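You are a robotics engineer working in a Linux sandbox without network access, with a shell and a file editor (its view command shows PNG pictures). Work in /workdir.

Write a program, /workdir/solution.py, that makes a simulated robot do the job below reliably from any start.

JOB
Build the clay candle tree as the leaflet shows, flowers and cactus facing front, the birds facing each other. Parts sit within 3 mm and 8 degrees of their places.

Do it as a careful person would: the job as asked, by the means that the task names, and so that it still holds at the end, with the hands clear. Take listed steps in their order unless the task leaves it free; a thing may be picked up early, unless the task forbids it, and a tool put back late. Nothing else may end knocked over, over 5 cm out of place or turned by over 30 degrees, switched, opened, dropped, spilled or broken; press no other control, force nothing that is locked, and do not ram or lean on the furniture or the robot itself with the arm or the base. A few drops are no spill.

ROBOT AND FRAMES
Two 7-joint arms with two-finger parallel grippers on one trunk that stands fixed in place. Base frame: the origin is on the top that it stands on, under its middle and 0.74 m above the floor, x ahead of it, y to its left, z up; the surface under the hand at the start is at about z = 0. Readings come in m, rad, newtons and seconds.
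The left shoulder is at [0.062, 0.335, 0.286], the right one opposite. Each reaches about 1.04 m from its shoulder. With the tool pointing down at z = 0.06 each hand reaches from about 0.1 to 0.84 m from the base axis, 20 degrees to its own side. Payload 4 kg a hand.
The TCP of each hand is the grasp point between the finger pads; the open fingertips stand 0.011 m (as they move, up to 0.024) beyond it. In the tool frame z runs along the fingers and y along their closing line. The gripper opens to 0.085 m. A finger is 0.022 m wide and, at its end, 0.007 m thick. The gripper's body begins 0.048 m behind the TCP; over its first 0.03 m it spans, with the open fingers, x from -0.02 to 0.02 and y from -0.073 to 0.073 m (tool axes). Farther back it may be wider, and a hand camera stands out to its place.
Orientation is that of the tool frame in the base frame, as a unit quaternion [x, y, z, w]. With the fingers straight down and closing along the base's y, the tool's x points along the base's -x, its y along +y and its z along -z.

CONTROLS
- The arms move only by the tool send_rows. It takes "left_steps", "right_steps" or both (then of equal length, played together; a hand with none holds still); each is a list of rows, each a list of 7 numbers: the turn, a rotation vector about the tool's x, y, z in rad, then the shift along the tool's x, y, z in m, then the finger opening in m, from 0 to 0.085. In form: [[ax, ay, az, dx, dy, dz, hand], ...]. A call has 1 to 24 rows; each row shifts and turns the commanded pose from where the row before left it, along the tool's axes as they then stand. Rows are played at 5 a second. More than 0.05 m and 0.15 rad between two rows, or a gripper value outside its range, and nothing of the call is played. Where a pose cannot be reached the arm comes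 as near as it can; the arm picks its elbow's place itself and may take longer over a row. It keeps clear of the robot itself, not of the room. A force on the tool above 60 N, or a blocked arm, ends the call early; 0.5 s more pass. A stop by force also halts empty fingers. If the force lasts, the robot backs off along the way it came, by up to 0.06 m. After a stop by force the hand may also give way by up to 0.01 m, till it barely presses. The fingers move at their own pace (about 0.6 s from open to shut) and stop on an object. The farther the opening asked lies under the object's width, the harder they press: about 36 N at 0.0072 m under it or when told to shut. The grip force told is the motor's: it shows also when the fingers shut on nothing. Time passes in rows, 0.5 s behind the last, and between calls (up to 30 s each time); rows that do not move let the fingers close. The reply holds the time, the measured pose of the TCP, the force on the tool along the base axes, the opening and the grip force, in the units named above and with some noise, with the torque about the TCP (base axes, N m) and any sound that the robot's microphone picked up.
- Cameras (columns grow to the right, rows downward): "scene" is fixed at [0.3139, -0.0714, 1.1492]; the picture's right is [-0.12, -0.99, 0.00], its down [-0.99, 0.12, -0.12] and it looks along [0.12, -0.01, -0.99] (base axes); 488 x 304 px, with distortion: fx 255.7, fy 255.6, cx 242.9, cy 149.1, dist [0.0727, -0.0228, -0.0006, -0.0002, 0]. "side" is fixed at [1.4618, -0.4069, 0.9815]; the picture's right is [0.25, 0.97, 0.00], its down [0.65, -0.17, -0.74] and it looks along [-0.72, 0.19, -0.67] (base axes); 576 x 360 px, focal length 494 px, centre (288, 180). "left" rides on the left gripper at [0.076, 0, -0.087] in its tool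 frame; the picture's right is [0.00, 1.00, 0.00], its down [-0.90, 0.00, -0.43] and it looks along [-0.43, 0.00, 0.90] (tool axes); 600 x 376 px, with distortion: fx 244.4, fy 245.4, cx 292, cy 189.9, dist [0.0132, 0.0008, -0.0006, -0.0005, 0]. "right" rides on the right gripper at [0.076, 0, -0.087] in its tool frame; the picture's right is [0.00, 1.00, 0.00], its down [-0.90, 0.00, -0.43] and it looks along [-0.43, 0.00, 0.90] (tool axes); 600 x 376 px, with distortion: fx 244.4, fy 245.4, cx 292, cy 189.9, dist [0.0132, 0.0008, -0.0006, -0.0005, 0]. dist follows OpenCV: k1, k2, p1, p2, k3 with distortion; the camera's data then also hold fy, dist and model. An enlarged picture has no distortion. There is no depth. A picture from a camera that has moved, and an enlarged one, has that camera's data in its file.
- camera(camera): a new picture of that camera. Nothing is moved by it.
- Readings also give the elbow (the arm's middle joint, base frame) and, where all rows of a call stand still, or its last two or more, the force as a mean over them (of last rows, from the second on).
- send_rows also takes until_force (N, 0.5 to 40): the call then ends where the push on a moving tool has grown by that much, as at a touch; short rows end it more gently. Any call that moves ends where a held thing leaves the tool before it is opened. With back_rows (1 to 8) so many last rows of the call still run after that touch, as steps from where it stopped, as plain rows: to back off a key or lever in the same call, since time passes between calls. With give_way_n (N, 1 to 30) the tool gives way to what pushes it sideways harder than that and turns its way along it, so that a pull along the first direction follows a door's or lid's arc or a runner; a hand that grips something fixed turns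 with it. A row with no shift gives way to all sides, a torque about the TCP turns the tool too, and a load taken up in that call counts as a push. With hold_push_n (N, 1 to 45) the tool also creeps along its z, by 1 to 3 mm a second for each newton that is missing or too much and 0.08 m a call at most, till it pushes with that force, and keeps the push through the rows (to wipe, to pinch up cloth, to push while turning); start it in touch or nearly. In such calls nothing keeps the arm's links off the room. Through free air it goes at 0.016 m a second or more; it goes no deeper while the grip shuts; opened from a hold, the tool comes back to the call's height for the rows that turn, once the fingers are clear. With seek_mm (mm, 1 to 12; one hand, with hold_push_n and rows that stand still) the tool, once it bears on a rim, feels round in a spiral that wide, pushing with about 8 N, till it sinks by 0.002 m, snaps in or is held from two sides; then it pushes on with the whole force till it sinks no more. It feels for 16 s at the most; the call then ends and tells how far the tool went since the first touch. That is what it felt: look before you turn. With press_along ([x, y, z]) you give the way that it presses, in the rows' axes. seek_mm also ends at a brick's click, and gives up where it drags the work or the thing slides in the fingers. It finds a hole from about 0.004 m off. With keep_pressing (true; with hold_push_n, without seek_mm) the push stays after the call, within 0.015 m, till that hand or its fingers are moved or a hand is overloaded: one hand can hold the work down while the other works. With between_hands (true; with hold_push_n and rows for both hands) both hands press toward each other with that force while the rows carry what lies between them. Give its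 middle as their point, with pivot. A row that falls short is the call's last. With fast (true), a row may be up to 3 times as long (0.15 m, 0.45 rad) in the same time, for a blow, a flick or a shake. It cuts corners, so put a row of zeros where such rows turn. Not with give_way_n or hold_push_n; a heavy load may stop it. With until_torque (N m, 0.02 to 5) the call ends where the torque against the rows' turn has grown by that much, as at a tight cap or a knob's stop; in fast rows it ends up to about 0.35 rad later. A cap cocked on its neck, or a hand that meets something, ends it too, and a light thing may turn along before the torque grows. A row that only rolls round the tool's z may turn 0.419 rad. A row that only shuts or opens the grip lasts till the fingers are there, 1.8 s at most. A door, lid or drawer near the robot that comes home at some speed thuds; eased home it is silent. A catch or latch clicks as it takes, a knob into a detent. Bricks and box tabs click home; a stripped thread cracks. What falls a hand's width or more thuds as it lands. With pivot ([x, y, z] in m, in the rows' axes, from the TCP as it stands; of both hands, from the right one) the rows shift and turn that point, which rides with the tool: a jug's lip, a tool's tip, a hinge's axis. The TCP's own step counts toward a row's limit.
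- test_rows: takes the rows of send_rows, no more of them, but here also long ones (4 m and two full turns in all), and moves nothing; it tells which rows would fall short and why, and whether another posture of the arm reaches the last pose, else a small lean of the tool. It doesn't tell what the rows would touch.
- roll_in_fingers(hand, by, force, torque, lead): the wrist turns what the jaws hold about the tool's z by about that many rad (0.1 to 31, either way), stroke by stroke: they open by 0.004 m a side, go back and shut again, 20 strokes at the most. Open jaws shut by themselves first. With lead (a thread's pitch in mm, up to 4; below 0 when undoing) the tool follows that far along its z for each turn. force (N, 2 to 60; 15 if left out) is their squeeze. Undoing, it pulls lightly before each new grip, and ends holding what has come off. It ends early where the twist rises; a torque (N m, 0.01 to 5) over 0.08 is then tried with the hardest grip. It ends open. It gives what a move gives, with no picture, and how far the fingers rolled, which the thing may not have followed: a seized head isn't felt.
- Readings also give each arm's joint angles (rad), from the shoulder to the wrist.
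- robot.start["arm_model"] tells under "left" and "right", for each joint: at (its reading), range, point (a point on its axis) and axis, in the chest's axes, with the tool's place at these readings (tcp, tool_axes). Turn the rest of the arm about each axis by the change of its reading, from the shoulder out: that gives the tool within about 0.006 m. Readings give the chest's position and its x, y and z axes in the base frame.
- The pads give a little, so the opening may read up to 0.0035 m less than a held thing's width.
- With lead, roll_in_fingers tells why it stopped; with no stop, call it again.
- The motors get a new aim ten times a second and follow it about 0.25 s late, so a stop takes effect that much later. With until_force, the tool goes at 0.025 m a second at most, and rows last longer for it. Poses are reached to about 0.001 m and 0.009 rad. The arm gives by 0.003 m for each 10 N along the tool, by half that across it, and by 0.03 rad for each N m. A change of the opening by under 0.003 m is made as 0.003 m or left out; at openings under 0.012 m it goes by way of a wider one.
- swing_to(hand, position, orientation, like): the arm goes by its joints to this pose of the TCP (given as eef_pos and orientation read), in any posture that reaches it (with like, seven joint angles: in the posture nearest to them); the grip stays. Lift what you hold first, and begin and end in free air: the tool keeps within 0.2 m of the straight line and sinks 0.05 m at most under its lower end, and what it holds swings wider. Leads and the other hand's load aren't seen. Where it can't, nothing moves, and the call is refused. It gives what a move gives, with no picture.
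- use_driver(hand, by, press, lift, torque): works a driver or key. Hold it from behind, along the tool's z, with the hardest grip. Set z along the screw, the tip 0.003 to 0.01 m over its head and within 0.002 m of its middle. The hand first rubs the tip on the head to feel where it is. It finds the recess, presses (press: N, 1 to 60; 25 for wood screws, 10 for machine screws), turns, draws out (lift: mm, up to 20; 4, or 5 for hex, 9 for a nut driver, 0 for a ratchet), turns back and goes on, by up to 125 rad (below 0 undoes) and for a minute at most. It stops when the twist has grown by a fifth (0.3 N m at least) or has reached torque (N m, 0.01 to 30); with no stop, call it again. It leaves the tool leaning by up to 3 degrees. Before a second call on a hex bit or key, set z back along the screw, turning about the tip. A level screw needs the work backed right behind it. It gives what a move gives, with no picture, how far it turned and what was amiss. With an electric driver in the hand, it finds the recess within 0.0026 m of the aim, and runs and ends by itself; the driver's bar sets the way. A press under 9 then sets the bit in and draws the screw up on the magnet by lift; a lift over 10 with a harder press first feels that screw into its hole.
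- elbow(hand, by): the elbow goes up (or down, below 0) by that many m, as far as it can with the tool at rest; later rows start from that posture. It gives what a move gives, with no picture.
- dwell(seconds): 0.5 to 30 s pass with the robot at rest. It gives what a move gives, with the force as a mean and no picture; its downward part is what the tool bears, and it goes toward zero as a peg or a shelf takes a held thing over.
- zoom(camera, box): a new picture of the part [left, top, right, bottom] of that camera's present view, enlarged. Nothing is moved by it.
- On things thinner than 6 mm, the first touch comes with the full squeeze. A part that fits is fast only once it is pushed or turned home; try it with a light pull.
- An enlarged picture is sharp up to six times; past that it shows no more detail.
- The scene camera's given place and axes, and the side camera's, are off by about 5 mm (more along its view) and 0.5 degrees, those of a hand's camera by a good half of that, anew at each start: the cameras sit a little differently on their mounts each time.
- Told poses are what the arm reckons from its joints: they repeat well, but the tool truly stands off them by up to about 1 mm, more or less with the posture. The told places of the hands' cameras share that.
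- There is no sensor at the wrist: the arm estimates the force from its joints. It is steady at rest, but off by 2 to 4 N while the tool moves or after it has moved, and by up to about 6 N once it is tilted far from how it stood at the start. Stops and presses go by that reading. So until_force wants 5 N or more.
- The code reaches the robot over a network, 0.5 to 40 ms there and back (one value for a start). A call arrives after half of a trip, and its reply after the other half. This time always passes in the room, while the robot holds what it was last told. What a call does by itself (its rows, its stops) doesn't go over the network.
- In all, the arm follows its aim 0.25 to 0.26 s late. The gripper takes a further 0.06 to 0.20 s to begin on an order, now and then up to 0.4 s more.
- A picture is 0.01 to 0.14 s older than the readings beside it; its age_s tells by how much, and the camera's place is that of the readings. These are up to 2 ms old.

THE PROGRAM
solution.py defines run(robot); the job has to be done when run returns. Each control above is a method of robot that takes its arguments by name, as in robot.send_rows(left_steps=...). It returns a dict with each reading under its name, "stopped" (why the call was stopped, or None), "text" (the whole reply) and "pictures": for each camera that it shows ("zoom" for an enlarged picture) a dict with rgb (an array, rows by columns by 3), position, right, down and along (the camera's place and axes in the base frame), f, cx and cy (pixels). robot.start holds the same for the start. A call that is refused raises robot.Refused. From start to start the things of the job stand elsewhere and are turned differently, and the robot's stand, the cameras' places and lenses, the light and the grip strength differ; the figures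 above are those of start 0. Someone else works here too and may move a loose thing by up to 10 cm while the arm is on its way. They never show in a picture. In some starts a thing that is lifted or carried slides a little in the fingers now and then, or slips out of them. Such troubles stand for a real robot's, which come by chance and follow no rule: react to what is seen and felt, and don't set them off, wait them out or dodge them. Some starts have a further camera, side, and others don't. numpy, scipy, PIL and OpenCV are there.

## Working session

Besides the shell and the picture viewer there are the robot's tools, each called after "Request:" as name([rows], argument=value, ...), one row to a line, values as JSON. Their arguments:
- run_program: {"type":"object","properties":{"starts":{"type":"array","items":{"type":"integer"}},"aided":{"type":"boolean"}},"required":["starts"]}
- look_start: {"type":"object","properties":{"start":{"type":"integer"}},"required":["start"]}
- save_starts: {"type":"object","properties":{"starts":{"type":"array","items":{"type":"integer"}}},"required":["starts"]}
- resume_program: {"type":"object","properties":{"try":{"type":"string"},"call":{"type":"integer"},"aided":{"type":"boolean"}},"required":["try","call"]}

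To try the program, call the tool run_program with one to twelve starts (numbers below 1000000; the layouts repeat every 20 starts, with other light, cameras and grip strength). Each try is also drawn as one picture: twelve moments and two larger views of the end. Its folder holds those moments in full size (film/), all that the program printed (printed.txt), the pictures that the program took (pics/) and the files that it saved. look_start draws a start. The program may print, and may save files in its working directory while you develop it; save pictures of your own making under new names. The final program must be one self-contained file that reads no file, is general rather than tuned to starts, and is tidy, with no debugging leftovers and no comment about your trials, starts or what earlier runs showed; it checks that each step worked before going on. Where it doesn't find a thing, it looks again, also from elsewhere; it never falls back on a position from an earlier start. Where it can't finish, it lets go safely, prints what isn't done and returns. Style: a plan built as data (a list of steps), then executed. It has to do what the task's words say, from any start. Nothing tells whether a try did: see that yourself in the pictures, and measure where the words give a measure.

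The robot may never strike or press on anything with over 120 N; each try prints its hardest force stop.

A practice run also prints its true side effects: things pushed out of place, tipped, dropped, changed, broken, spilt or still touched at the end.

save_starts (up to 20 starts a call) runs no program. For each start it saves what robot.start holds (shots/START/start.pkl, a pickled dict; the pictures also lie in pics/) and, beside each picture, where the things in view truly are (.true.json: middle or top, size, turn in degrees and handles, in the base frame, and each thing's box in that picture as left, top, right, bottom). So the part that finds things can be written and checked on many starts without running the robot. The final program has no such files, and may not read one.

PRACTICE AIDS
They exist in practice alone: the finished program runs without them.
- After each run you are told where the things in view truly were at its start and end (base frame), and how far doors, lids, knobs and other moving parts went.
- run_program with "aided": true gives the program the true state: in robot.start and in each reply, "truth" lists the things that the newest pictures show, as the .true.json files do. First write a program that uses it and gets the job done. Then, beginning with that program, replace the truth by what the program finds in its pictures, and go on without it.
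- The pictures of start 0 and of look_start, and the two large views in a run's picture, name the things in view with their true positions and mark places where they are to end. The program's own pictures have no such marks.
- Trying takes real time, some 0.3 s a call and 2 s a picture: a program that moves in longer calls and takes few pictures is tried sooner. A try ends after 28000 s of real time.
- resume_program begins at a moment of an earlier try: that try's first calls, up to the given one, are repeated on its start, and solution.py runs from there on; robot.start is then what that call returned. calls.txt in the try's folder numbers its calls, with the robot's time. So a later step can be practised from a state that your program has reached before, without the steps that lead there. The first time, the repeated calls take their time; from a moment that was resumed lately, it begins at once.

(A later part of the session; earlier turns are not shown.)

```bash
cd /workdir; ls; wc -l src/*.py; ls dev; ls runs | tail -30
```

```text
build.sh
dev
old
pics
py
runs
shots
solution.py
src
start0
    98 src/00_head.py
    77 src/10_solids.py
   244 src/20_kit.py
   224 src/30_view.py
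   182 src/40_measure.py
   114 src/50_arm.py
   285 src/60_world.py
   272 src/70_paths.py
   183 src/80_body.py
   239 src/85_survey.py
   311 src/90_builder.py
  2229 total
acc.py
acc2.py
b.pkl
bundle.py
common.py
e1.py
e2.py
e3.py
e4.py
e5.py
ed.py
grip2.py
hooks.py
ikfit.py
layouts.pkl
lib.py
lint.py
m1.png
m2.png
m3.png
montage.py
o1.txt
o2.txt
ov_003_006.png
ov_003_007.png
ov_003_008.png
ov_003_010.png
ov_003_011.png
ov_003_012.png
ov_003_014.png
ov_003_015.png
ov_003_016.png
ov_003_019.png
ov_003_020.png
ov_003_021.png
ov_004_008.png
ov_004_013.png
ov_004_018.png
ov_004_023.png
ov_004_028.png
ov_004_033.png
ov_004_038.png
ov_004_043.png
ov_004_048.png
ov_004_055.png
ov_004_060.png
ov_004_064.png
ov_004_069.png
ov_004_074.png
ov_004_079.png
ov_004_084.png
ov_004_089.png
ov_004_093.png
ov_004_098.png
ov_004_102.png
ov_004_107.png
ov_006_039.png
ov_006_044.png
ref.png
replay.py
shapes_fit.py
shapes_t.py
slides.py
state.py
sum.py
t1.py
t10.py
t11.py
t12.py
t13.py
t14.py
t14s.py
t15.py
t16.py
t17.py
t18.py
t19.py
t2.py
t20.py
t21.py
t22.py
t23.py
t24.py
t25.py
t26.py
t27.py
t28.py
t29.py
t3.py
t4.py
t5.py
t6.py
t7.py
t8.py
t9.py
top.py
tr.py
x_base.py
012_start7
012_start8
013_start0
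013_start3
013_start5
014_start20
014_start21
014_start22
014_start25
014_start26
014_start28
014_start29
014_start30
014_start32
014_start33
014_start38
014_start39
015_start32
016_start43
016_start44
016_start45
016_start47
016_start51
016_start52
016_start54
016_start55
016_start56
016_start57
016_start58
016_start59
```

```bash
cd /workdir; cat src/00_head.py src/10_solids.py src/20_kit.py
```

```text
"""Builds the clay candle tree of the leaflet with two arms, guided by the hand cameras.

The parts are modelled as unions of simple solids. They are found by colour, measured by
fitting their outlines to enlarged pictures, and moved along paths that are checked against
everything known to stand on the table. Lengths are in metres, unless they say mm.
"""
import copy
import functools
import itertools
from collections import Counter, namedtuple

import cv2
import numpy as np
from scipy.sparse.csgraph import dijkstra
from scipy.spatial import cKDTree
from scipy.spatial.transform import Rotation

MM = 1e-3
DEG = np.pi / 180
UP = np.array([0.0, 0.0, 1.0])


# ---------------------------------------------------------------- poses (4 x 4 matrices)

def pose(position=(0, 0, 0), turn=(0, 0, 0)):
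    """A pose from a position and a rotation vector or matrix."""
    result = np.eye(4)
    turn = np.asarray(turn, float)
    result[:3, :3] = turn if turn.ndim == 2 else cv2.Rodrigues(turn)[0]
    result[:3, 3] = position
    return result


def yawed(angle):
    return pose(turn=(0, 0, angle))


def inverse(frame):
    return pose(-frame[:3, :3].T @ frame[:3, 3], frame[:3, :3].T)


def apply(frame, points):
    return np.asarray(points) @ frame[:3, :3].T + frame[:3, 3]


def shifted(frame, shift):
    return pose(shift) @ frame


def raised(frame, height):
    return shifted(frame, UP * height)


def turn_vector(matrix):
    return Rotation.from_matrix(matrix[..., :3, :3]).as_rotvec()


def gap_between(one, other):
    """Distance and angle between two poses."""
    change = inverse(one) @ other
    return np.linalg.norm(change[:3, 3]), np.linalg.norm(turn_vector(change))


def blend(one, other, share):
    turn = turn_vector(inverse(one) @ other) * share
    return shifted(one @ pose(turn=turn), (other[:3, 3] - one[:3, 3]) * share)


def yaw_of(frame):
    return np.arctan2(frame[1, 0], frame[0, 0])


def flattened(frame):
    return pose(frame[:3, 3] * (1, 1, 0), UP * yaw_of(frame))


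def lean_of(frame):
    return np.arccos(np.clip(frame[2, 2], -1, 1))


def unit(vectors):
    return vectors / (np.linalg.norm(vectors, axis=-1, keepdims=True) + 1e-12)


def frame_about(axis):
    """A rotation matrix whose third column is the given direction."""
    axis = unit(np.asarray(axis, float))
    side = unit(np.cross([0, 1, 0] if abs(axis[1]) < 0.9 else [1, 0, 0], axis))
    return np.stack([side, np.cross(axis, side), axis], 1)


def wrap(angle, period=2 * np.pi):
    return (angle + period / 2) % period - period / 2


def grid(*axes):
    return np.stack(np.meshgrid(*axes, indexing="ij"), -1).reshape(-1, len(axes))


# ---------------------------------------------------------------- solids (given in mm)

BLUE, GREEN, YELLOW, ORANGE, RED, PINK, WHITE, BLACK, SHADE, LIGHT, UNKNOWN = range(11)
Solid = namedtuple("Solid", "form colour centre axes taper")
CUBE = grid([-1, 1], [-1, 1], [-1, 1])


def ball(colour, centre, radii, slope=0):
    """An ellipsoid whose x axis rises by slope degrees."""
    axes = pose(turn=(0, -slope * DEG, 0))[:3, :3] * radii
    return [Solid("ball", colour, np.array(centre) * MM, axes * MM, 0)]


def box(colour, centre, halves, slope=0):
    return [ball(colour, centre, halves, slope)[0]._replace(form="box")]


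def cone(colour, start, end, radius, end_radius):
    half = np.subtract(end, start) / 2
    mean = (radius + end_radius) / 2
    axes = frame_about(half) * (mean, mean, np.linalg.norm(half))
    return [Solid("cone", colour, (start + half) * MM, axes * MM, end_radius / mean - 1)]


def lathe(colour, profile, at=(0, 0, 0)):
    """A turned shape from (height, radius) pairs."""
    return [solid for (z0, r0), (z1, r1) in zip(profile, profile[1:]) if z1 > z0
            for solid in cone(colour, at + UP * z0, at + UP * z1, r0, r1)]


def turned(solids, frame):
    return [s._replace(centre=apply(frame, s.centre), axes=frame[:3, :3] @ s.axes) for s in solids]


def both_ways(solids):
    """The solids together with their copy turned half round."""
    return solids + turned(solids, yawed(np.pi))


def first_hit(solid, origin, x, y, z):
    """Where rays (x, y, z) from origin, all in the solid's unit frame, enter it; else inf."""
    ox, oy, oz = origin
    if solid.form == "box":
        planes = [((-1 - o) / d, (1 - o) / d) for o, d in zip(origin, (x, y, z))]
        near = np.max([np.minimum(*pair) for pair in planes], 0)
        return np.where(near < np.min([np.maximum(*pair) for pair in planes], 0), near, np.inf)
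    if solid.form == "ball":
        a, b = x * x + y * y + z * z, ox * x + oy * y + oz * z
        entry = (-b - np.sqrt(b * b - a * (origin @ origin - 1))) / a
        return np.where(entry > 0, entry, np.inf)
    radius, growth = 1 + solid.taper * oz, solid.taper * z
    a, b = x * x + y * y - growth * growth, ox * x + oy * y - radius * growth
    wall = (-b - np.sqrt(b * b - a * (ox * ox + oy * oy - radius * radius))) / a
    wall = np.where(np.abs(oz + wall * z) <= 1, wall, np.inf)
    cap = (np.sign(oz) - oz) / z
    on_cap = np.hypot(ox + cap * x, oy + cap * y) <= 1 + solid.taper * np.sign(oz)
    return np.minimum(wall, np.where(on_cap, cap, np.inf))


def surface_points(solids, spacing):
    """Points all over the solids' surfaces, about spacing apart."""
    clouds = []
    for solid in solids:
        reach = np.linalg.norm(solid.axes, axis=0) * (1 + abs(solid.taper))
        points = grid(*[np.linspace(-1, 1, int(3 * r / spacing) + 2) for r in reach])
        points = points[np.abs(points).max(1) > 0.999]
        if solid.form == "ball":
            points = unit(points)
        elif solid.form == "cone":
            flat = points[:, :2]
            size = np.abs(flat).max(1) * (1 + solid.taper * points[:, 2])
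            points[:, :2] = unit(flat) * size[:, None]
        clouds.append(points @ solid.axes.T + solid.centre)
    cloud = np.concatenate(clouds)
    return cloud[np.unique(np.round(cloud / spacing), axis=0, return_index=True)[1]]



# ---------------------------------------------------------------- the kit (mm)

PIN_HEIGHT, HUB_HEIGHT, TALL_BEAD_HEIGHT, SHORT_BEAD_HEIGHT = 13, 26, 42, 22
DISC_TOP, TRUNK_TOP, STACK_TOP, ROD_TOP = 23, 76, 192, 205
CUP_TOP, CUP_FLOOR = 36, 22
FRONT_PIN, SIDE_PIN = (0, -61, DISC_TOP), (43.1, -43.1, DISC_TOP)
INNER_SEAT, MIDDLE_SEAT, OUTER_SEAT, BIRD_SEAT = (56, 0, 21), (102, 0, 27), (152, 0, 44), (74, 0, 36)


def left(place):
    return (-place[0], *place[1:])


def pin(at):
    return lathe(BLACK, [(0, 2.5), (9.6, 2.5), (PIN_HEIGHT, 1.2)], at)


def collar(colour):
    return lathe(colour, [(0, 9), (0.6, 9.85), (13, 9.85), (17.2, 9.2)])


def hub(colour, height):
    body = lathe(colour, [(0, 15), (3.2, 18.8), (height - 3.2, 18.8), (height, 15)])
    return body + box(SHADE, (0, 0, height / 2), (4.35, 4.35, height / 2 + 0.02))


def hole_corners(height):
    return [corner for half in (3.2, 3.7, 4.1) for corner in grid([-half, half], [-half, half], [height])]


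def foot():
    return (lathe(BLUE, [(0, 78.5), (3, 82.7), (12.6, 84.1), (DISC_TOP, 79.6)])
            + lathe(WHITE, [(DISC_TOP, 34), (36.5, 23), (60, 18), (TRUNK_TOP, 21)])
            + box(BLACK, (0, 0, 131), (4, 4, 56.5)) + box(BLACK, (0, 0, 189.5), (3.1, 3.1, 2.3))
            + pin((0, 0, STACK_TOP)) + pin(FRONT_PIN) + pin(SIDE_PIN) + pin(left(SIDE_PIN)))


def bough(*seats):
    branch, joint = [], (12, 0, 10)
    for x, _, top in seats:
        knee = (x, 0, top - 13)
        branch += cone(WHITE, joint, knee, 8.5, 8.5) + ball(WHITE, knee, 8.5)
        branch += lathe(GREEN, [(-5, 10.8), (-0.5, 10.9), (0, 10.4)], (x, 0, top)) + pin((x, 0, top))
        joint = knee
    return hub(WHITE, HUB_HEIGHT) + both_ways(branch)


def flower(colour):
    petal, head = ball(colour, (11.6, 0, 0), (6.2, 3.9, 4.6)), ball(WHITE, (0, 0, 0), (6.8, 6.1, 6.8))
    for angle in np.arange(22.5, 360, 45):
        head += turned(petal, pose(turn=(0, angle * DEG, 0)))
    return collar(GREEN) + turned(head, pose(UP * 32 * MM))


def cactus():
    branch = ball(GREEN, (11, 0, 48), (10.3, 3.8, 7.3), 60) + ball(PINK, (16.7, 0, 58.3), 3.2)
    return collar(ORANGE) + ball(GREEN, (0, 0, 30), (11.7, 4.8, 15.8)) + both_ways(branch)


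def pineapple():
    return (collar(GREEN) + ball(ORANGE, (0, 0, 29.2), (12.4, 12.4, 14.1))
            + lathe(GREEN, [(40, 3.1), (50, 7.8), (53.7, 2.5)]))


def bird():
    wings = [ball(WHITE, (-2, y, 26), (10.4, 2.3, 5.4), -9.5)[0] for y in (-8.6, 8.6)]
    return (collar(ORANGE) + ball(BLUE, (0, 0, 25), (17.6, 9.3, 9.5), 12) + wings
            + ball(BLUE, (13, 0, 37.9), 7.2) + cone(YELLOW, (20, 0, 38), (26.3, 0, 38), 2.5, 0.2)
            + ball(PINK, (-20, 0, 32), (11.7, 7, 2.8), -41))


def cup():
    return (lathe(YELLOW, [(0, 9), (0.6, 9.85), (14, 9.85), (20, 20.9), (23, 21)])
            + lathe(YELLOW, [(21, 13.5), (CUP_TOP, 14.4)])
            + lathe(SHADE, [(CUP_TOP - 1, 10.2), (CUP_TOP + 0.02, 10.7)]))


def candle():
    return (lathe(RED, [(0, 7.2), (3, 8.75), (56, 8.85), (59.8, 4.2)])
            + lathe(WHITE, [(59.8, 0.6), (65, 0.6)]))


# The pads close on `width` and reach down to `low`, along one of `directions` (degrees).
Grip = namedtuple("Grip", "low width directions")
ALL_ROUND, ACROSS, LENGTHWISE = range(0, 360, 15), (90, 270), (0, 180)
NEARLY_ACROSS = (75, 90, 105, 255, 270, 285)
ROUGHLY_ACROSS = NEARLY_ACROSS + (60, 120, 240, 300)


def tipped(points, heading, lean):
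    """The pose of a part that lies on the table, fallen by `lean` toward `heading` (degrees)."""
    turn = pose(turn=(0, lean * DEG, 0)) @ yawed(-heading * DEG)
    return raised(turn, -apply(turn, points)[:, 2].min())


class Kind:
    """A sort of part, which looks the same in `symmetry` turns (0: in all).

    It is spotted by patches of `colour` at `marks`; where its outline is round, dark `keys` show
    its turn. It is built in with the first of its `grips`; a second gets it out of a tight spot.
    It can fall over in the ways of `falls`, and is then taken at its `waist` (height, width).
    """

    def __init__(self, name, solids, symmetry, colour, marks, grips=(), waist=None, falls=(), keys=()):
        self.name, self.solids, self.symmetry, self.colour = name, solids, symmetry, colour
        self.marks, self.keys = np.array(marks) * MM, np.array(keys) * MM
        self.grips, self.waist = grips, waist
        self.points = surface_points(solids, 2.5 * MM)
        self.height, self.has_front = self.points[:, 2].max(), symmetry in (1, 2)
        self.falls = [tipped(self.points, *fall) for fall in falls]

    def nearest_alike(self, frame, wanted):
        """Of the poses that cannot be told from `frame`, the one nearest to `wanted`."""
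        turn = yaw_of(inverse(frame) @ wanted)
        return frame @ yawed(turn - (wrap(turn, 2 * np.pi / self.symmetry) if self.symmetry else 0))


def bough_kind(name, seats, falls):
    return Kind(name, bough(*seats), 2, GREEN, [*map(left, seats), *seats],
                [Grip(5, 38, ROUGHLY_ACROSS)], (33, 37), falls)


def bead_kind(name, colour, height, low):
    return Kind(name, hub(colour, height), 4, colour, [(0, 0, height / 2)],
                [Grip(low, 38, ALL_ROUND)], (height / 2, 38), [(90, 90)], hole_corners(height))


def flower_kind(name, colour):
    return Kind(name, flower(colour), 2, colour, [(0, 0, 34)],
                [Grip(2.5, 20, NEARLY_ACROSS), Grip(18, 34, LENGTHWISE)], (3, 20), [(90, 101)])


FOOT = Kind("foot", foot(), 1, BLUE, [(0, 0, 18)],
            keys=[at + UP * z for at in (FRONT_PIN, SIDE_PIN, left(SIDE_PIN)) for z in (2, 6, 10)])
LONG_BOUGH = bough_kind("long bough", [INNER_SEAT, MIDDLE_SEAT, OUTER_SEAT], [(90, 90), (90, 102)])
SHORT_BOUGH = bough_kind("short bough", [BIRD_SEAT], [(90, 90), (90, 106), (90, 122)])
TALL_BEAD = bead_kind("tall bead", PINK, TALL_BEAD_HEIGHT, 18)
SHORT_BEAD = bead_kind("short bead", GREEN, SHORT_BEAD_HEIGHT, 3)
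YELLOW_FLOWER = flower_kind("yellow flower", YELLOW)
PINK_FLOWER = flower_kind("pink flower", PINK)
CACTUS = Kind("cactus", cactus(), 2, GREEN, [(0, 0, 40)],
              [Grip(2.5, 20, NEARLY_ACROSS), Grip(37, 39, LENGTHWISE)], (8, 20), [(90, 98)])
PINEAPPLE = Kind("pineapple", pineapple(), 0, ORANGE, [(0, 0, 29)],
                 [Grip(16, 25, ALL_ROUND)], (28, 25), [(90, 85)])
BIRD = Kind("bird", bird(), 1, BLUE, [(5, 0, 29)],
            [Grip(2.5, 20, ACROSS), Grip(24, 55, LENGTHWISE)], (2, 20), [(86, 88), (274, 88)])
CUP = Kind("cup", cup(), 0, YELLOW, [(0, 0, 24)],
           [Grip(25, 28, ALL_ROUND)], (21.5, 42), [(90, 60), (90, 117), (90, 180)])
CANDLE = Kind("candle", candle(), 0, RED, [(0, 0, 30)],
              [Grip(28, 18, ALL_ROUND)], (32, 18), [(90, 90)])
BOUGHS = (LONG_BOUGH, SHORT_BOUGH)


# ---------------------------------------------------------------- the plan

# A part of `kind` goes on the earlier part `base`, at `place` (mm) and `turn` (degrees) in that
# part's frame, sliding down by `depth` (mm). The foot's front is its -y.
Step = namedtuple("Step", "name kind base place turn depth")


def on_pin(name, kind, base, place, turn=0):
    return Step(name, kind, base, place, turn, PIN_HEIGHT)


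def on_rod(name, kind, height):
    return Step(name, kind, "foot", (0, 0, height), 0, ROD_TOP - height)


def in_cup(name, base):
    return Step(name, CANDLE, base, (0, 0, CUP_FLOOR), 0, CUP_TOP - CUP_FLOOR)


PLAN = [
    on_pin("cactus", CACTUS, "foot", FRONT_PIN),
    on_pin("left pineapple", PINEAPPLE, "foot", left(SIDE_PIN)),
    on_pin("right pineapple", PINEAPPLE, "foot", SIDE_PIN),
    on_rod("long bough", LONG_BOUGH, TRUNK_TOP),
    on_pin("left yellow flower", YELLOW_FLOWER, "long bough", left(INNER_SEAT)),
    on_pin("right yellow flower", YELLOW_FLOWER, "long bough", INNER_SEAT),
    on_pin("left pink flower", PINK_FLOWER, "long bough", left(MIDDLE_SEAT)),
    on_pin("right pink flower", PINK_FLOWER, "long bough", MIDDLE_SEAT),
    on_rod("tall bead", TALL_BEAD, TRUNK_TOP + HUB_HEIGHT),
    on_rod("short bough", SHORT_BOUGH, TRUNK_TOP + HUB_HEIGHT + TALL_BEAD_HEIGHT),
    on_rod("short bead", SHORT_BEAD, STACK_TOP - SHORT_BEAD_HEIGHT),
    on_pin("left bird", BIRD, "short bough", left(BIRD_SEAT)),
    on_pin("right bird", BIRD, "short bough", BIRD_SEAT, 180),
    on_rod("top cup", CUP, STACK_TOP),
    on_pin("left cup", CUP, "long bough", left(OUTER_SEAT)),
    on_pin("right cup", CUP, "long bough", OUTER_SEAT),
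    in_cup("top candle", "top cup"),
    in_cup("left candle", "left cup"),
    in_cup("right candle", "right cup"),
]
KIT = Counter([FOOT] + [step.kind for step in PLAN])


# ---------------------------------------------------------------- the robot and the fixtures (mm)

def fingertip(opening):
    """How far the fingertips stand beyond the TCP; they swing on links 57.5 mm long."""
    return np.sqrt(57.5 ** 2 - (opening / 2 - 5.7) ** 2) - 33


def pad_corners(opening):
    return grid([-11, 11], [-opening / 2, opening / 2], [fingertip(opening)]) * MM


def pads(opening, colour):
    return both_ways(box(colour, (0, opening / 2 + 3.75, fingertip(opening) - 18.75), (11, 3.75, 18.75)))


def hand_solids(opening):
    """The gripper and its camera in the tool frame, beginning with the two pads."""
    inside, tip = opening / 2, fingertip(opening)
    finger = (box(UNKNOWN, (0, inside + 10, tip - 26), (8, 4, 19.5))
              + box(UNKNOWN, (0, inside + 10, tip - 46), (19, 8, 8))
              + box(UNKNOWN, (0, inside + 19, tip - 51), (14, 13, 7)))
    for x in (-13, 0, 13):
        knuckle = (x * 0.5, 59 + opening / 17, -69 - opening / 4.3)
        finger += (cone(UNKNOWN, (x, inside + 7, tip - 46), (x, 13, -78), 6, 6)
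                   + cone(UNKNOWN, (x * 0.5, inside + 26, tip - 51), knuckle, 7, 7)
                   + ball(UNKNOWN, knuckle, 7) + cone(UNKNOWN, knuckle, (0, 30, -85), 7, 7))
    return (pads(opening, UNKNOWN) + both_ways(finger) + box(UNKNOWN, (0, 0, -76), (18, 41, 28))
            + lathe(UNKNOWN, [(-250, 42), (-140, 40), (-98, 38)])
            + box(UNKNOWN, (-42, 0, -103), (14, 20, 21)) + box(UNKNOWN, (81, 0, -99), (19, 16, 18))
            + box(UNKNOWN, (55, 0, -114), (22, 14, 10)) + box(UNKNOWN, (50, 0, -155), (26, 46, 16)))


@functools.cache
def hand_points(opening, spacing):
    return surface_points(hand_solids(opening), spacing * MM)


OPENING_PLAY, LEAST_WIDTH, LOOSE_HEIGHT = 13, 8 * MM, 68 * MM
MAST = (lathe(UNKNOWN, [(0, 53), (35, 53), (45, 46), (90, 36)]) + box(UNKNOWN, (-23, 0, 96), (96, 27, 9))
        + lathe(UNKNOWN, [(85, 36), (120, 30)], (-85, 0, 0))
        + cone(UNKNOWN, (-2, 0, 100), (-165, 0, 720), 22, 25) + ball(UNKNOWN, (-140, 0, 810), 110))
TABLE_SIZE = np.array([1295, 725]) * MM
LEAFLET_SIZE, LEAFLET_SLOPE = np.array([420, 297]), 55 * DEG
LEAFLET_FACE = pose(turn=(LEAFLET_SLOPE, 0, 0))
LEAFLET = (turned(box(UNKNOWN, (0, 148, -3), (218, 158, 10)), LEAFLET_FACE)
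           + box(UNKNOWN, (0, 180, 90), (200, 45, 90)))
```

```bash
cd /workdir; cat src/50_arm.py src/60_world.py
```

```text
# ---------------------------------------------------------------- the arms

FOLDED = np.array([(0, 0.05, 0, 1.4, 0, 1.7, 0), (0, -0.3, 0, 1.55, 0, 1.85, 0)])

COLUMN = np.array([(0, 50), (190, 50), (230, 68), (330, 68), (350, 40)])
GUARD = 7  # mm: an arm does not go nearer to a column than this


def effort(postures, others):
    """About how much it takes to swing between postures."""
    change = np.abs(postures - others)
    return change.max(-1) + 0.15 * change.sum(-1)


class Arm:
    """One arm: its kinematics, its camera's mount, and its state as last read."""

    def __init__(self, side, start):
        model = start["arm_model"][side]
        chest = pose(start["chest position"], np.transpose(start["chest axes"]))
        self.side, self.at, self.limits = side, np.array(model["at"]), np.array(model["range"])
        self.pivots = apply(chest, model["point"])
        self.axes = unit(np.array(model["axis"]) @ chest[:3, :3].T)
        self.foot = self.pivots[0] * (1, 1, 0)
        self.read(start)
        self.first_tool = self.aim = self.tool  # rows go on from the aim, not from where the tool got to
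        self.mount = inverse(self.tool) @ told_frame(start["pictures"][side])
        self.asked, self.calibrated = min(self.opening, 0.085), False
        self.looks, self.shunned = [], []  # where it has looked from, and postures that have failed
        self.load = self.in_hand = self.width = self.as_taken = None
        self.porch = self.clear_height = None  # the way out, while the hand is down among things

    def read(self, reply):
        turn = Rotation.from_quat(reply[self.side + "_orientation"]).as_matrix()
        self.tool = pose(reply[self.side + "_eef_pos"], turn)
        self.joints = np.array(reply[self.side + "_joint angles"])
        self.opening = reply[self.side + "_grip_width"]
        self.force = np.array(reply[self.side + "_contact_force"])

    def chain(self, postures):
        """The tool poses, and the joints' pivots and axes, for rows of joint angles."""
        frames = np.tile(np.eye(4), (len(postures), 1, 1))
        pivots, axes = [], []
        for pivot, axis, angles in zip(self.pivots, self.axes, (postures - self.at).T):
            pivots.append(frames[:, :3, :3] @ pivot + frames[:, :3, 3])
            axes.append(frames[:, :3, :3] @ axis)
            frames[:, :3, :3] = frames[:, :3, :3] @ Rotation.from_rotvec(np.outer(angles, axis)).as_matrix()
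            frames[:, :3, 3] = pivots[-1] - frames[:, :3, :3] @ pivot
        return frames @ self.first_tool, np.stack(pivots, 1), np.stack(axes, 1)

    def solve(self, tools, seeds, margin=0.1):
        """Postures near `seeds`, with the same third joint, for tool poses; NaN where none is."""
        tools = np.array(tools)
        postures = np.array(np.broadcast_to(seeds, (len(tools), 7)))
        for step in range(16):
            now, pivots, axes = self.chain(postures)
            turn = turn_vector(tools[:, :3, :3] @ now[:, :3, :3].transpose(0, 2, 1))
            if step < 2:
                postures[:, 6] += (turn * axes[:, 6]).sum(1)
                continue
            error = np.c_[tools[:, :3, 3] - now[:, :3, 3], 0.3 * turn]
            slopes = np.concatenate([np.cross(axes, now[:, None, :3, 3] - pivots), 0.3 * axes], 2)
            slopes[:, 2] = 0
            square = slopes.transpose(0, 2, 1) @ slopes + 1e-4 * np.eye(6)
            change = (slopes @ np.linalg.solve(square, error[..., None]))[..., 0]
            postures += change / np.maximum(1, 2 * np.abs(change).max(1, keepdims=True))
        postures = wrap(postures)
        good = (np.linalg.norm(error, axis=1) < MM) & (self.slack(postures) > margin)
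        return np.where(good[:, None] & (postures[:, 3:4] > 0.3), postures, np.nan)

    def reach(self, tools, elbow=0.0):
        """Elbow-up postures for tool poses, with the third joint at `elbow`."""
        tools = np.array(tools)
        wrists = tools[:, :3, 3] - 0.31 * tools[:, :3, 2] - self.foot
        seeds = np.tile([0, 0.4, elbow, 1.5, 0, 1.2, 0], (len(tools), 1))
        seeds[:, 0] = np.arctan2(wrists[:, 1], wrists[:, 0]) * self.axes[0, 2]
        return self.solve(tools, seeds)

    def slack(self, postures):
        return np.minimum(postures - self.limits[:, 0], self.limits[:, 1] - postures).min(-1)

    def mistrust(self, posture):
        failures = sum(effort(failed, posture) < 0.6 for failed in self.shunned)
        return 6 * failures if failures < 2 else np.inf

    def strain(self, posture):
        """How poorly a posture suits: joints near their ends, a stretched arm, an earlier failure."""
        return 3 * max(0.35 - self.slack(posture), 0) + 5 * max(0.7 - posture[3], 0) + self.mistrust(posture)

    def column(self, margin=0):
        return turned(lathe(UNKNOWN, COLUMN + (0, margin)), pose(self.foot))

    def links(self):
        """The moving links as they stand, without the hand."""
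        shoulder, elbow, wrist, flange = self.chain(self.joints[None])[1][0, [1, 3, 5, 6]] / MM
        return (cone(UNKNOWN, shoulder, elbow, 62, 62) + ball(UNKNOWN, elbow, 75)
                + cone(UNKNOWN, elbow, wrist, 60, 52) + ball(UNKNOWN, wrist, 65)
                + cone(UNKNOWN, wrist, flange, 52, 44))

    def hand(self):
        return turned(hand_solids(self.opening / MM), self.tool)

    def solids(self):
        return self.column() + self.links() + self.hand()

    def carried(self):
        return [] if self.load is None else self.load.solids()

    def cloud(self):
        """Points on the hand and its load, in the tool frame."""
        points = hand_points(5 * round(self.opening / MM / 5), 8)
        return points if self.load is None else np.r_[points, apply(self.in_hand, self.load.kind.points[::3])]


# ---------------------------------------------------------------- what stands where

LEAST_SCORE, SURE_SCORE, GOOD_WORTH, FULL_WORTH = 0.55, 0.72, 0.5, 0.6
BLIND = np.eye(UNKNOWN + 1)[UNKNOWN]
SMALL_KINDS = [kind for kind in KIT if kind not in (FOOT, *BOUGHS)]
RIGHT, CROOKED, DOUBTFUL = range(3)
Sighting = namedtuple("Sighting", "kind match worth")


class Part:
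    """A part that has been found. `worth` rates its best sighting.

    Once it is built in by `step`, `base` is what bears it and `state` how it was seen to sit.
    """

    def __init__(self, kind, frame, worth):
        self.kind, self.pose, self.worth = kind, frame, worth
        self.base = self.step = self.state = None

    def solids(self):
        return turned(self.kind.solids, self.pose)

    def points(self):
        return apply(self.pose, self.kind.points)

    def middle(self):
        return apply(self.pose, UP * self.kind.height / 2)

    def upright(self):
        return lean_of(self.pose) < 0.3


class World:
    """The table (its y points to the wall), the leaflet and the parts, as far as seen."""

    CELL, HALF = 0.008, 170

    def __init__(self, arms):
        self.arms, self.parts, self.built = arms, [], {}
        self.table = self.leaflet = None
        self.missed = []  # parts that have gone from the hand or from their place
        self.upset = False  # whether parts may have fallen over
        self.tree_astray = False
        self.unexplored = 0.25  # up to this height there may be things that are not known yet
        side = (np.arange(2 * self.HALF) - self.HALF) * self.CELL
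        self.ground = grid(side, side, [0])
        self.votes, self.whites = np.zeros((len(self.ground), 3)), []

    def robot(self):
        return MAST + [solid for arm in self.arms for solid in arm.solids()]

    def around(self, *left_out):
        """The leaflet and all parts but these and the held ones, as solids."""
        left_out += tuple(arm.load for arm in self.arms)
        leaflet = [] if self.leaflet is None else turned(LEAFLET, self.leaflet)
        return leaflet + [s for part in self.parts if part not in left_out for s in part.solids()]

    def over_table(self, points, margin=0.0):
        return (np.abs(apply(inverse(self.table), points)[..., :2]) < TABLE_SIZE / 2 - margin).all(-1)

    def table_colour(self, view):
        """The colour of the table top in this view, or None if too little of it shows."""
        spots = view.on_level(pixel_grid(view), 0)
        known = (self.over_table(spots, 0.03) if self.table is not None else
                 (np.abs(spots - self.arms[0].foot * (1, 0, 0))[..., :2] < (0.08, 0.33)).all(-1))
        known &= ~covered(view, view.robot + self.around())
        return np.median(view.rgb[known], 0) if known.sum() > 300 else None

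    def find_furniture(self, view):
        """Adds a wide view to what is known of the table and the leaflet."""
        relative = view.rgb / view.grey
        value = relative.mean(2)
        tint = np.ptp(relative, axis=2) / (value + 0.05)
        told = ~covered(view, view.robot) & ~view.blank()
        top = ramp(tint, 0.16, 0.08) * ramp(value, 1.35, 1.2) * ramp(value, 0.4, 0.55)
        floor = ramp(relative[..., 0] / (relative[..., 2] + 0.01), 1.17, 1.27) * (value > 0.6)
        white = ramp(value, 1.15, 1.3) * ramp(tint, 0.3, 0.2)
        near = np.linalg.norm(self.ground - view.eye, axis=1) < 2.5 * view.eye[2]
        self.votes += view.look_up(np.dstack([top * told, floor * told, told]), self.ground) * near[:, None]
        self.whites.append((view, (2 * white - 1) * told))
        self.fit_table()
        self.fit_leaflet()

    def fit_table(self):
        """The table is the grey oblong under both arms, with floor to be seen before it."""
        side = 2 * self.HALF
        seen = (self.votes[:, :2] / (self.votes[:, 2:] + 0.3)).astype(np.float32)
        feet, best = np.array([arm.foot for arm in self.arms]), -np.inf
        size = np.rint(TABLE_SIZE / self.CELL).astype(int)
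        for angle in np.arange(0, np.pi, DEG / 2):
            turn = yawed(angle)[:2, :2]
            warp = np.c_[turn[::-1], self.HALF - turn[::-1].sum(1) * self.HALF]
            top, floor = cv2.split(cv2.warpAffine(seen.reshape(side, side, 2), warp, (side, side),
                                                  flags=cv2.INTER_LINEAR | cv2.WARP_INVERSE_MAP))
            sums = (cv2.boxFilter(top - 4 * floor, -1, size, normalize=False)
                    + 2 * cv2.boxFilter(floor, -1, size + 12, normalize=False))
            across = feet[:, :2] @ turn
            low, high = across.max(0) - TABLE_SIZE / 2, across.min(0) + TABLE_SIZE / 2
            (x0, y0), (x1, y1) = (np.array([low, high]) / self.CELL + self.HALF).astype(int)
            sums = sums[y0:y1 + 1, x0:x1 + 1]
            if sums.size and sums.max() > best:
                best, (y, x) = sums.max(), np.unravel_index(sums.argmax(), sums.shape)
                centre = (np.array([x + x0, y + y0, self.HALF]) - self.HALF) * self.CELL
                self.table = yawed(angle) @ pose(centre)
        x, y, _ = apply(inverse(self.table), self.ground).T
        beside = (np.abs(x) < TABLE_SIZE[0] / 2) & (np.abs(np.abs(y) - TABLE_SIZE[1] / 2 - 0.08) < 0.08)
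        if seen[beside, 1] @ np.sign(y[beside]) > 0:
            self.table = self.table @ yawed(np.pi)

    def fit_leaflet(self):
        """The leaflet is the white board before the wall that faces the table's front."""
        width, length = LEAFLET_SIZE * MM
        sheet = grid(np.linspace(-0.48, 0.48, 12) * width, np.linspace(0.02, 0.98, 9) * length, [0])
        rim = grid(np.linspace(-0.56, 0.56, 14) * width, np.linspace(-0.1, 0.4, 6) * length, [0])
        rim = rim[(np.abs(rim[:, 0]) > width / 2) | (rim[:, 1] < -0.01)]
        x, y, z = apply(LEAFLET_FACE, np.r_[sheet, rim]).T
        signs = np.r_[np.ones(len(sheet)), -2 * np.ones(len(rim))]

        def best_of(places):
            cos, sin = np.cos(places[:, 2:]), np.sin(places[:, 2:])
            spots = apply(self.table, np.stack(np.broadcast_arrays(
                places[:, :1] + cos * x - sin * y, places[:, 1:2] + sin * x + cos * y, z), -1))
            return places[sum(view.look_up(white, spots) @ signs for view, white in self.whites).argmax()]

        place = best_of(grid(np.arange(-25, 26) * 0.02, np.arange(12) * 0.02, np.arange(-3, 4) * 8 * DEG))
        place = best_of(place + grid(*[np.arange(-5, 6)] * 3) * (0.004, 0.004, 1.5 * DEG))
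        self.leaflet = self.table @ pose((*place[:2], 0), UP * place[2])

    def loose(self, kind=None):
        """The parts that are neither built in nor held."""
        held = [arm.load for arm in self.arms]
        return [part for part in self.parts
                if part.base is None and part not in held and kind in (None, part.kind)]

    def unbuilt(self, kind):
        return KIT[kind] - sum(part.kind is kind for part in self.built.values())

    def complete(self):
        return not KIT - Counter(part.kind for part in self.parts if part.worth > GOOD_WORTH)

    def miss(self, part):
        """Strikes off a part that is not where it should be, and all that was built on it."""
        for borne in self.borne_by(part):
            self.miss(borne)
        self.parts = [other for other in self.parts if other is not part]
        self.built = {name: other for name, other in self.built.items() if other is not part}
        self.missed.append(part)

    def borne_by(self, part):
        return [other for other in self.parts if other.base is part and other is not part]

    def seat(self, step):
        """The pose that a step's part takes on its base, as that stands."""
        return self.built[step.base].pose @ pose(np.multiply(step.place, MM), UP * step.turn * DEG)

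    def grown(self, steps):
        """The world as it will be after these steps, without the loose parts."""
        world = copy.copy(self)
        world.built = dict(self.built)
        for step in steps:
            world.built.setdefault(step.name, Part(step.kind, world.seat(step), FULL_WORTH))
        world.parts = list(world.built.values())
        return world

    def build_in(self, part, step):
        part.base, part.step, self.built[step.name] = self.built[step.base], step, part
        part.state = DOUBTFUL
        self.reseat(part)

    def reseat(self, part):
        """Puts a built part exactly on its seat, turned as it is."""
        seat = self.seat(part.step)
        self.move(part, seat @ yawed(yaw_of(inverse(seat) @ part.pose)))

    def off_turn(self, part):
        """By how much a built part is turned on its seat, if it has a front."""
        turn = yaw_of(inverse(self.seat(part.step)) @ part.pose)
        return wrap(turn, 2 * np.pi / part.kind.symmetry) if part.kind.has_front else 0.0

    def straightening(self, part):
        """The turn about the rod that would bring the bough under a part in line with the foot."""
        bough = part.base
        return bough.pose @ yawed(-self.off_turn(bough) if bough.kind in BOUGHS else 0) @ inverse(bough.pose)

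    def doubt_all(self):
        for part in self.built.values():
            part.state = DOUBTFUL if part.step else None

    def move(self, part, frame):
        change = frame @ inverse(part.pose)
        for borne in self.borne_by(part):
            self.move(borne, change @ borne.pose)
        part.pose = frame

    def table_shares(self, view, hidden, grain):
        """The colours on the table, but for where solids hide it or pixels are over `grain` wide.

        Where a part may show against the floor, only colours that the floor lacks are told.
        """
        shares = colour_shares(view.rgb, view.grey)
        spots, tops = (view.on_level(pixel_grid(view), height) for height in (0, 0.05))
        far = np.linalg.norm(spots - view.eye, axis=2) > min(2.2 * view.eye[2], grain * view.focal)
        relative = view.rgb / view.grey
        glaring = (shares[..., [GREEN, PINK]].max(2) > 0.3) | (relative.min(2) < 0.4 * relative.max(2))
        told = self.over_table(spots, 0.004) | (glaring & self.over_table(tops, -0.03))
        hidden = hidden + [solid for arm in self.arms for solid in arm.carried()]
        shares[far | view.blank() | ~told] = BLIND
        shares[covered(view, view.robot, LOOSE_HEIGHT) | covered(view, hidden)] = BLIND
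        return shares

    def unexplained(self, view, colours=HUES):
        """Where this view shows colours that belong to no well-known part."""
        known = self.around(*[part for part in self.parts if part.worth <= GOOD_WORTH])
        shares = self.table_shares(view, known, 6 * MM)
        return view.on_level(np.concatenate([patches(view, shares, colour) for colour in colours]), 0.025)

    def notice(self, view):
        """Brings the loose parts up to date with a view."""
        shares = self.table_shares(view, self.around(*self.loose()), 2.6 * MM)

        def sighting(kind, frame, reach):
            match = likeness(view, shares, kind, frame, reach)
            grain = np.linalg.norm(frame[:3, 3] - view.eye) / view.focal / MM
            return Sighting(kind, match, min(match.score * match.visible ** 0.5 - 0.12 * grain, FULL_WORTH))

        def account_for(part):
            shares[covered(view, part.solids())] = BLIND

        doubtful = {}
        for part in sorted(self.loose(), key=lambda p: -len(p.kind.points)):
            seen = sighting(part.kind, part.pose, 0.008)
            if seen.match.score < SURE_SCORE and seen.match.visible > 0.6:
                doubtful[part] = seen
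                continue
            if seen.worth >= part.worth and seen.match.visible > 0.6:
                part.pose, part.worth = seen.match.pose, seen.worth
            account_for(part)
        for kinds in ([FOOT], [LONG_BOUGH], [SHORT_BOUGH], SMALL_KINDS):
            kinds = [kind for kind in kinds if self.unbuilt(kind)]
            middles = {colour: patches(view, shares, colour) for colour in {kind.colour for kind in kinds}}
            found = [sighting(kind, frame, 0.02 if kind is FOOT else 0.006) for kind in kinds
                     for rest in [np.eye(4)] + kind.falls * self.upset
                     for frame in guesses(view, middles[kind.colour], kind, rest)]
            for seen in sorted(found, key=lambda s: -s.match.score):
                if seen.match.score > LEAST_SCORE and seen.match.visible > 0.6:
                    seen = sighting(seen.kind, seen.match.pose, 0.002)
                    if seen.match.score > LEAST_SCORE and seen.match.visible > 0.6 and self.admits(seen):
                        account_for(self.enter(seen, doubtful))
            for part in doubtful:
                if part.kind in kinds and doubtful[part].match.score > 0.4:
                    account_for(part)
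        self.parts = [part for part in self.parts if part not in doubtful
                      or doubtful[part].match.score > 0.3 or doubtful[part].match.visible < 0.8]

    def follow_tree(self, view):
        """Moves the tree to where this view shows its foot, if that is plainly another place."""
        foot = self.built["foot"]
        shares = self.table_shares(view, self.around(foot, *self.built.values()), 2.6 * MM)
        frames = guesses(view, patches(view, shares, BLUE), FOOT, yawed(yaw_of(foot.pose)))
        here, *elsewhere = [likeness(view, shares, FOOT, frame, 0.02) for frame in [foot.pose] + frames]
        best = max([here] + elsewhere, key=lambda match: match.score)
        if best.score > LEAST_SCORE and best.visible > 0.6:
            self.move(foot, best.pose)

    def admits(self, seen):
        """Whether the place of a sighting is not taken by a larger part that is well known."""
        larger = [part.points() for part in self.parts
                  if part.worth > GOOD_WORTH and len(part.kind.points) > 1.6 * len(seen.kind.points)
                  and part.kind not in SMALL_KINDS]
        return all(np.linalg.norm(points - seen.match.pose[:3, 3], axis=1).min() > 0.007 for points in larger)

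    def enter(self, seen, doubtful):
        """Takes a sighting for a new part, or for the one that was known in about that place."""
        new = Part(seen.kind, seen.match.pose, seen.worth)
        for old in self.loose():
            large = old.kind is new.kind and new.kind not in SMALL_KINDS
            if np.linalg.norm(old.middle() - new.middle()) < (1 if large else 0.02):
                gone = old in doubtful and doubtful.pop(old).match.score < seen.match.score - 0.15
                if gone or new.worth >= old.worth:
                    old.kind, old.pose, old.worth = new.kind, new.pose, new.worth
                return old
        self.parts.append(new)
        return new
```

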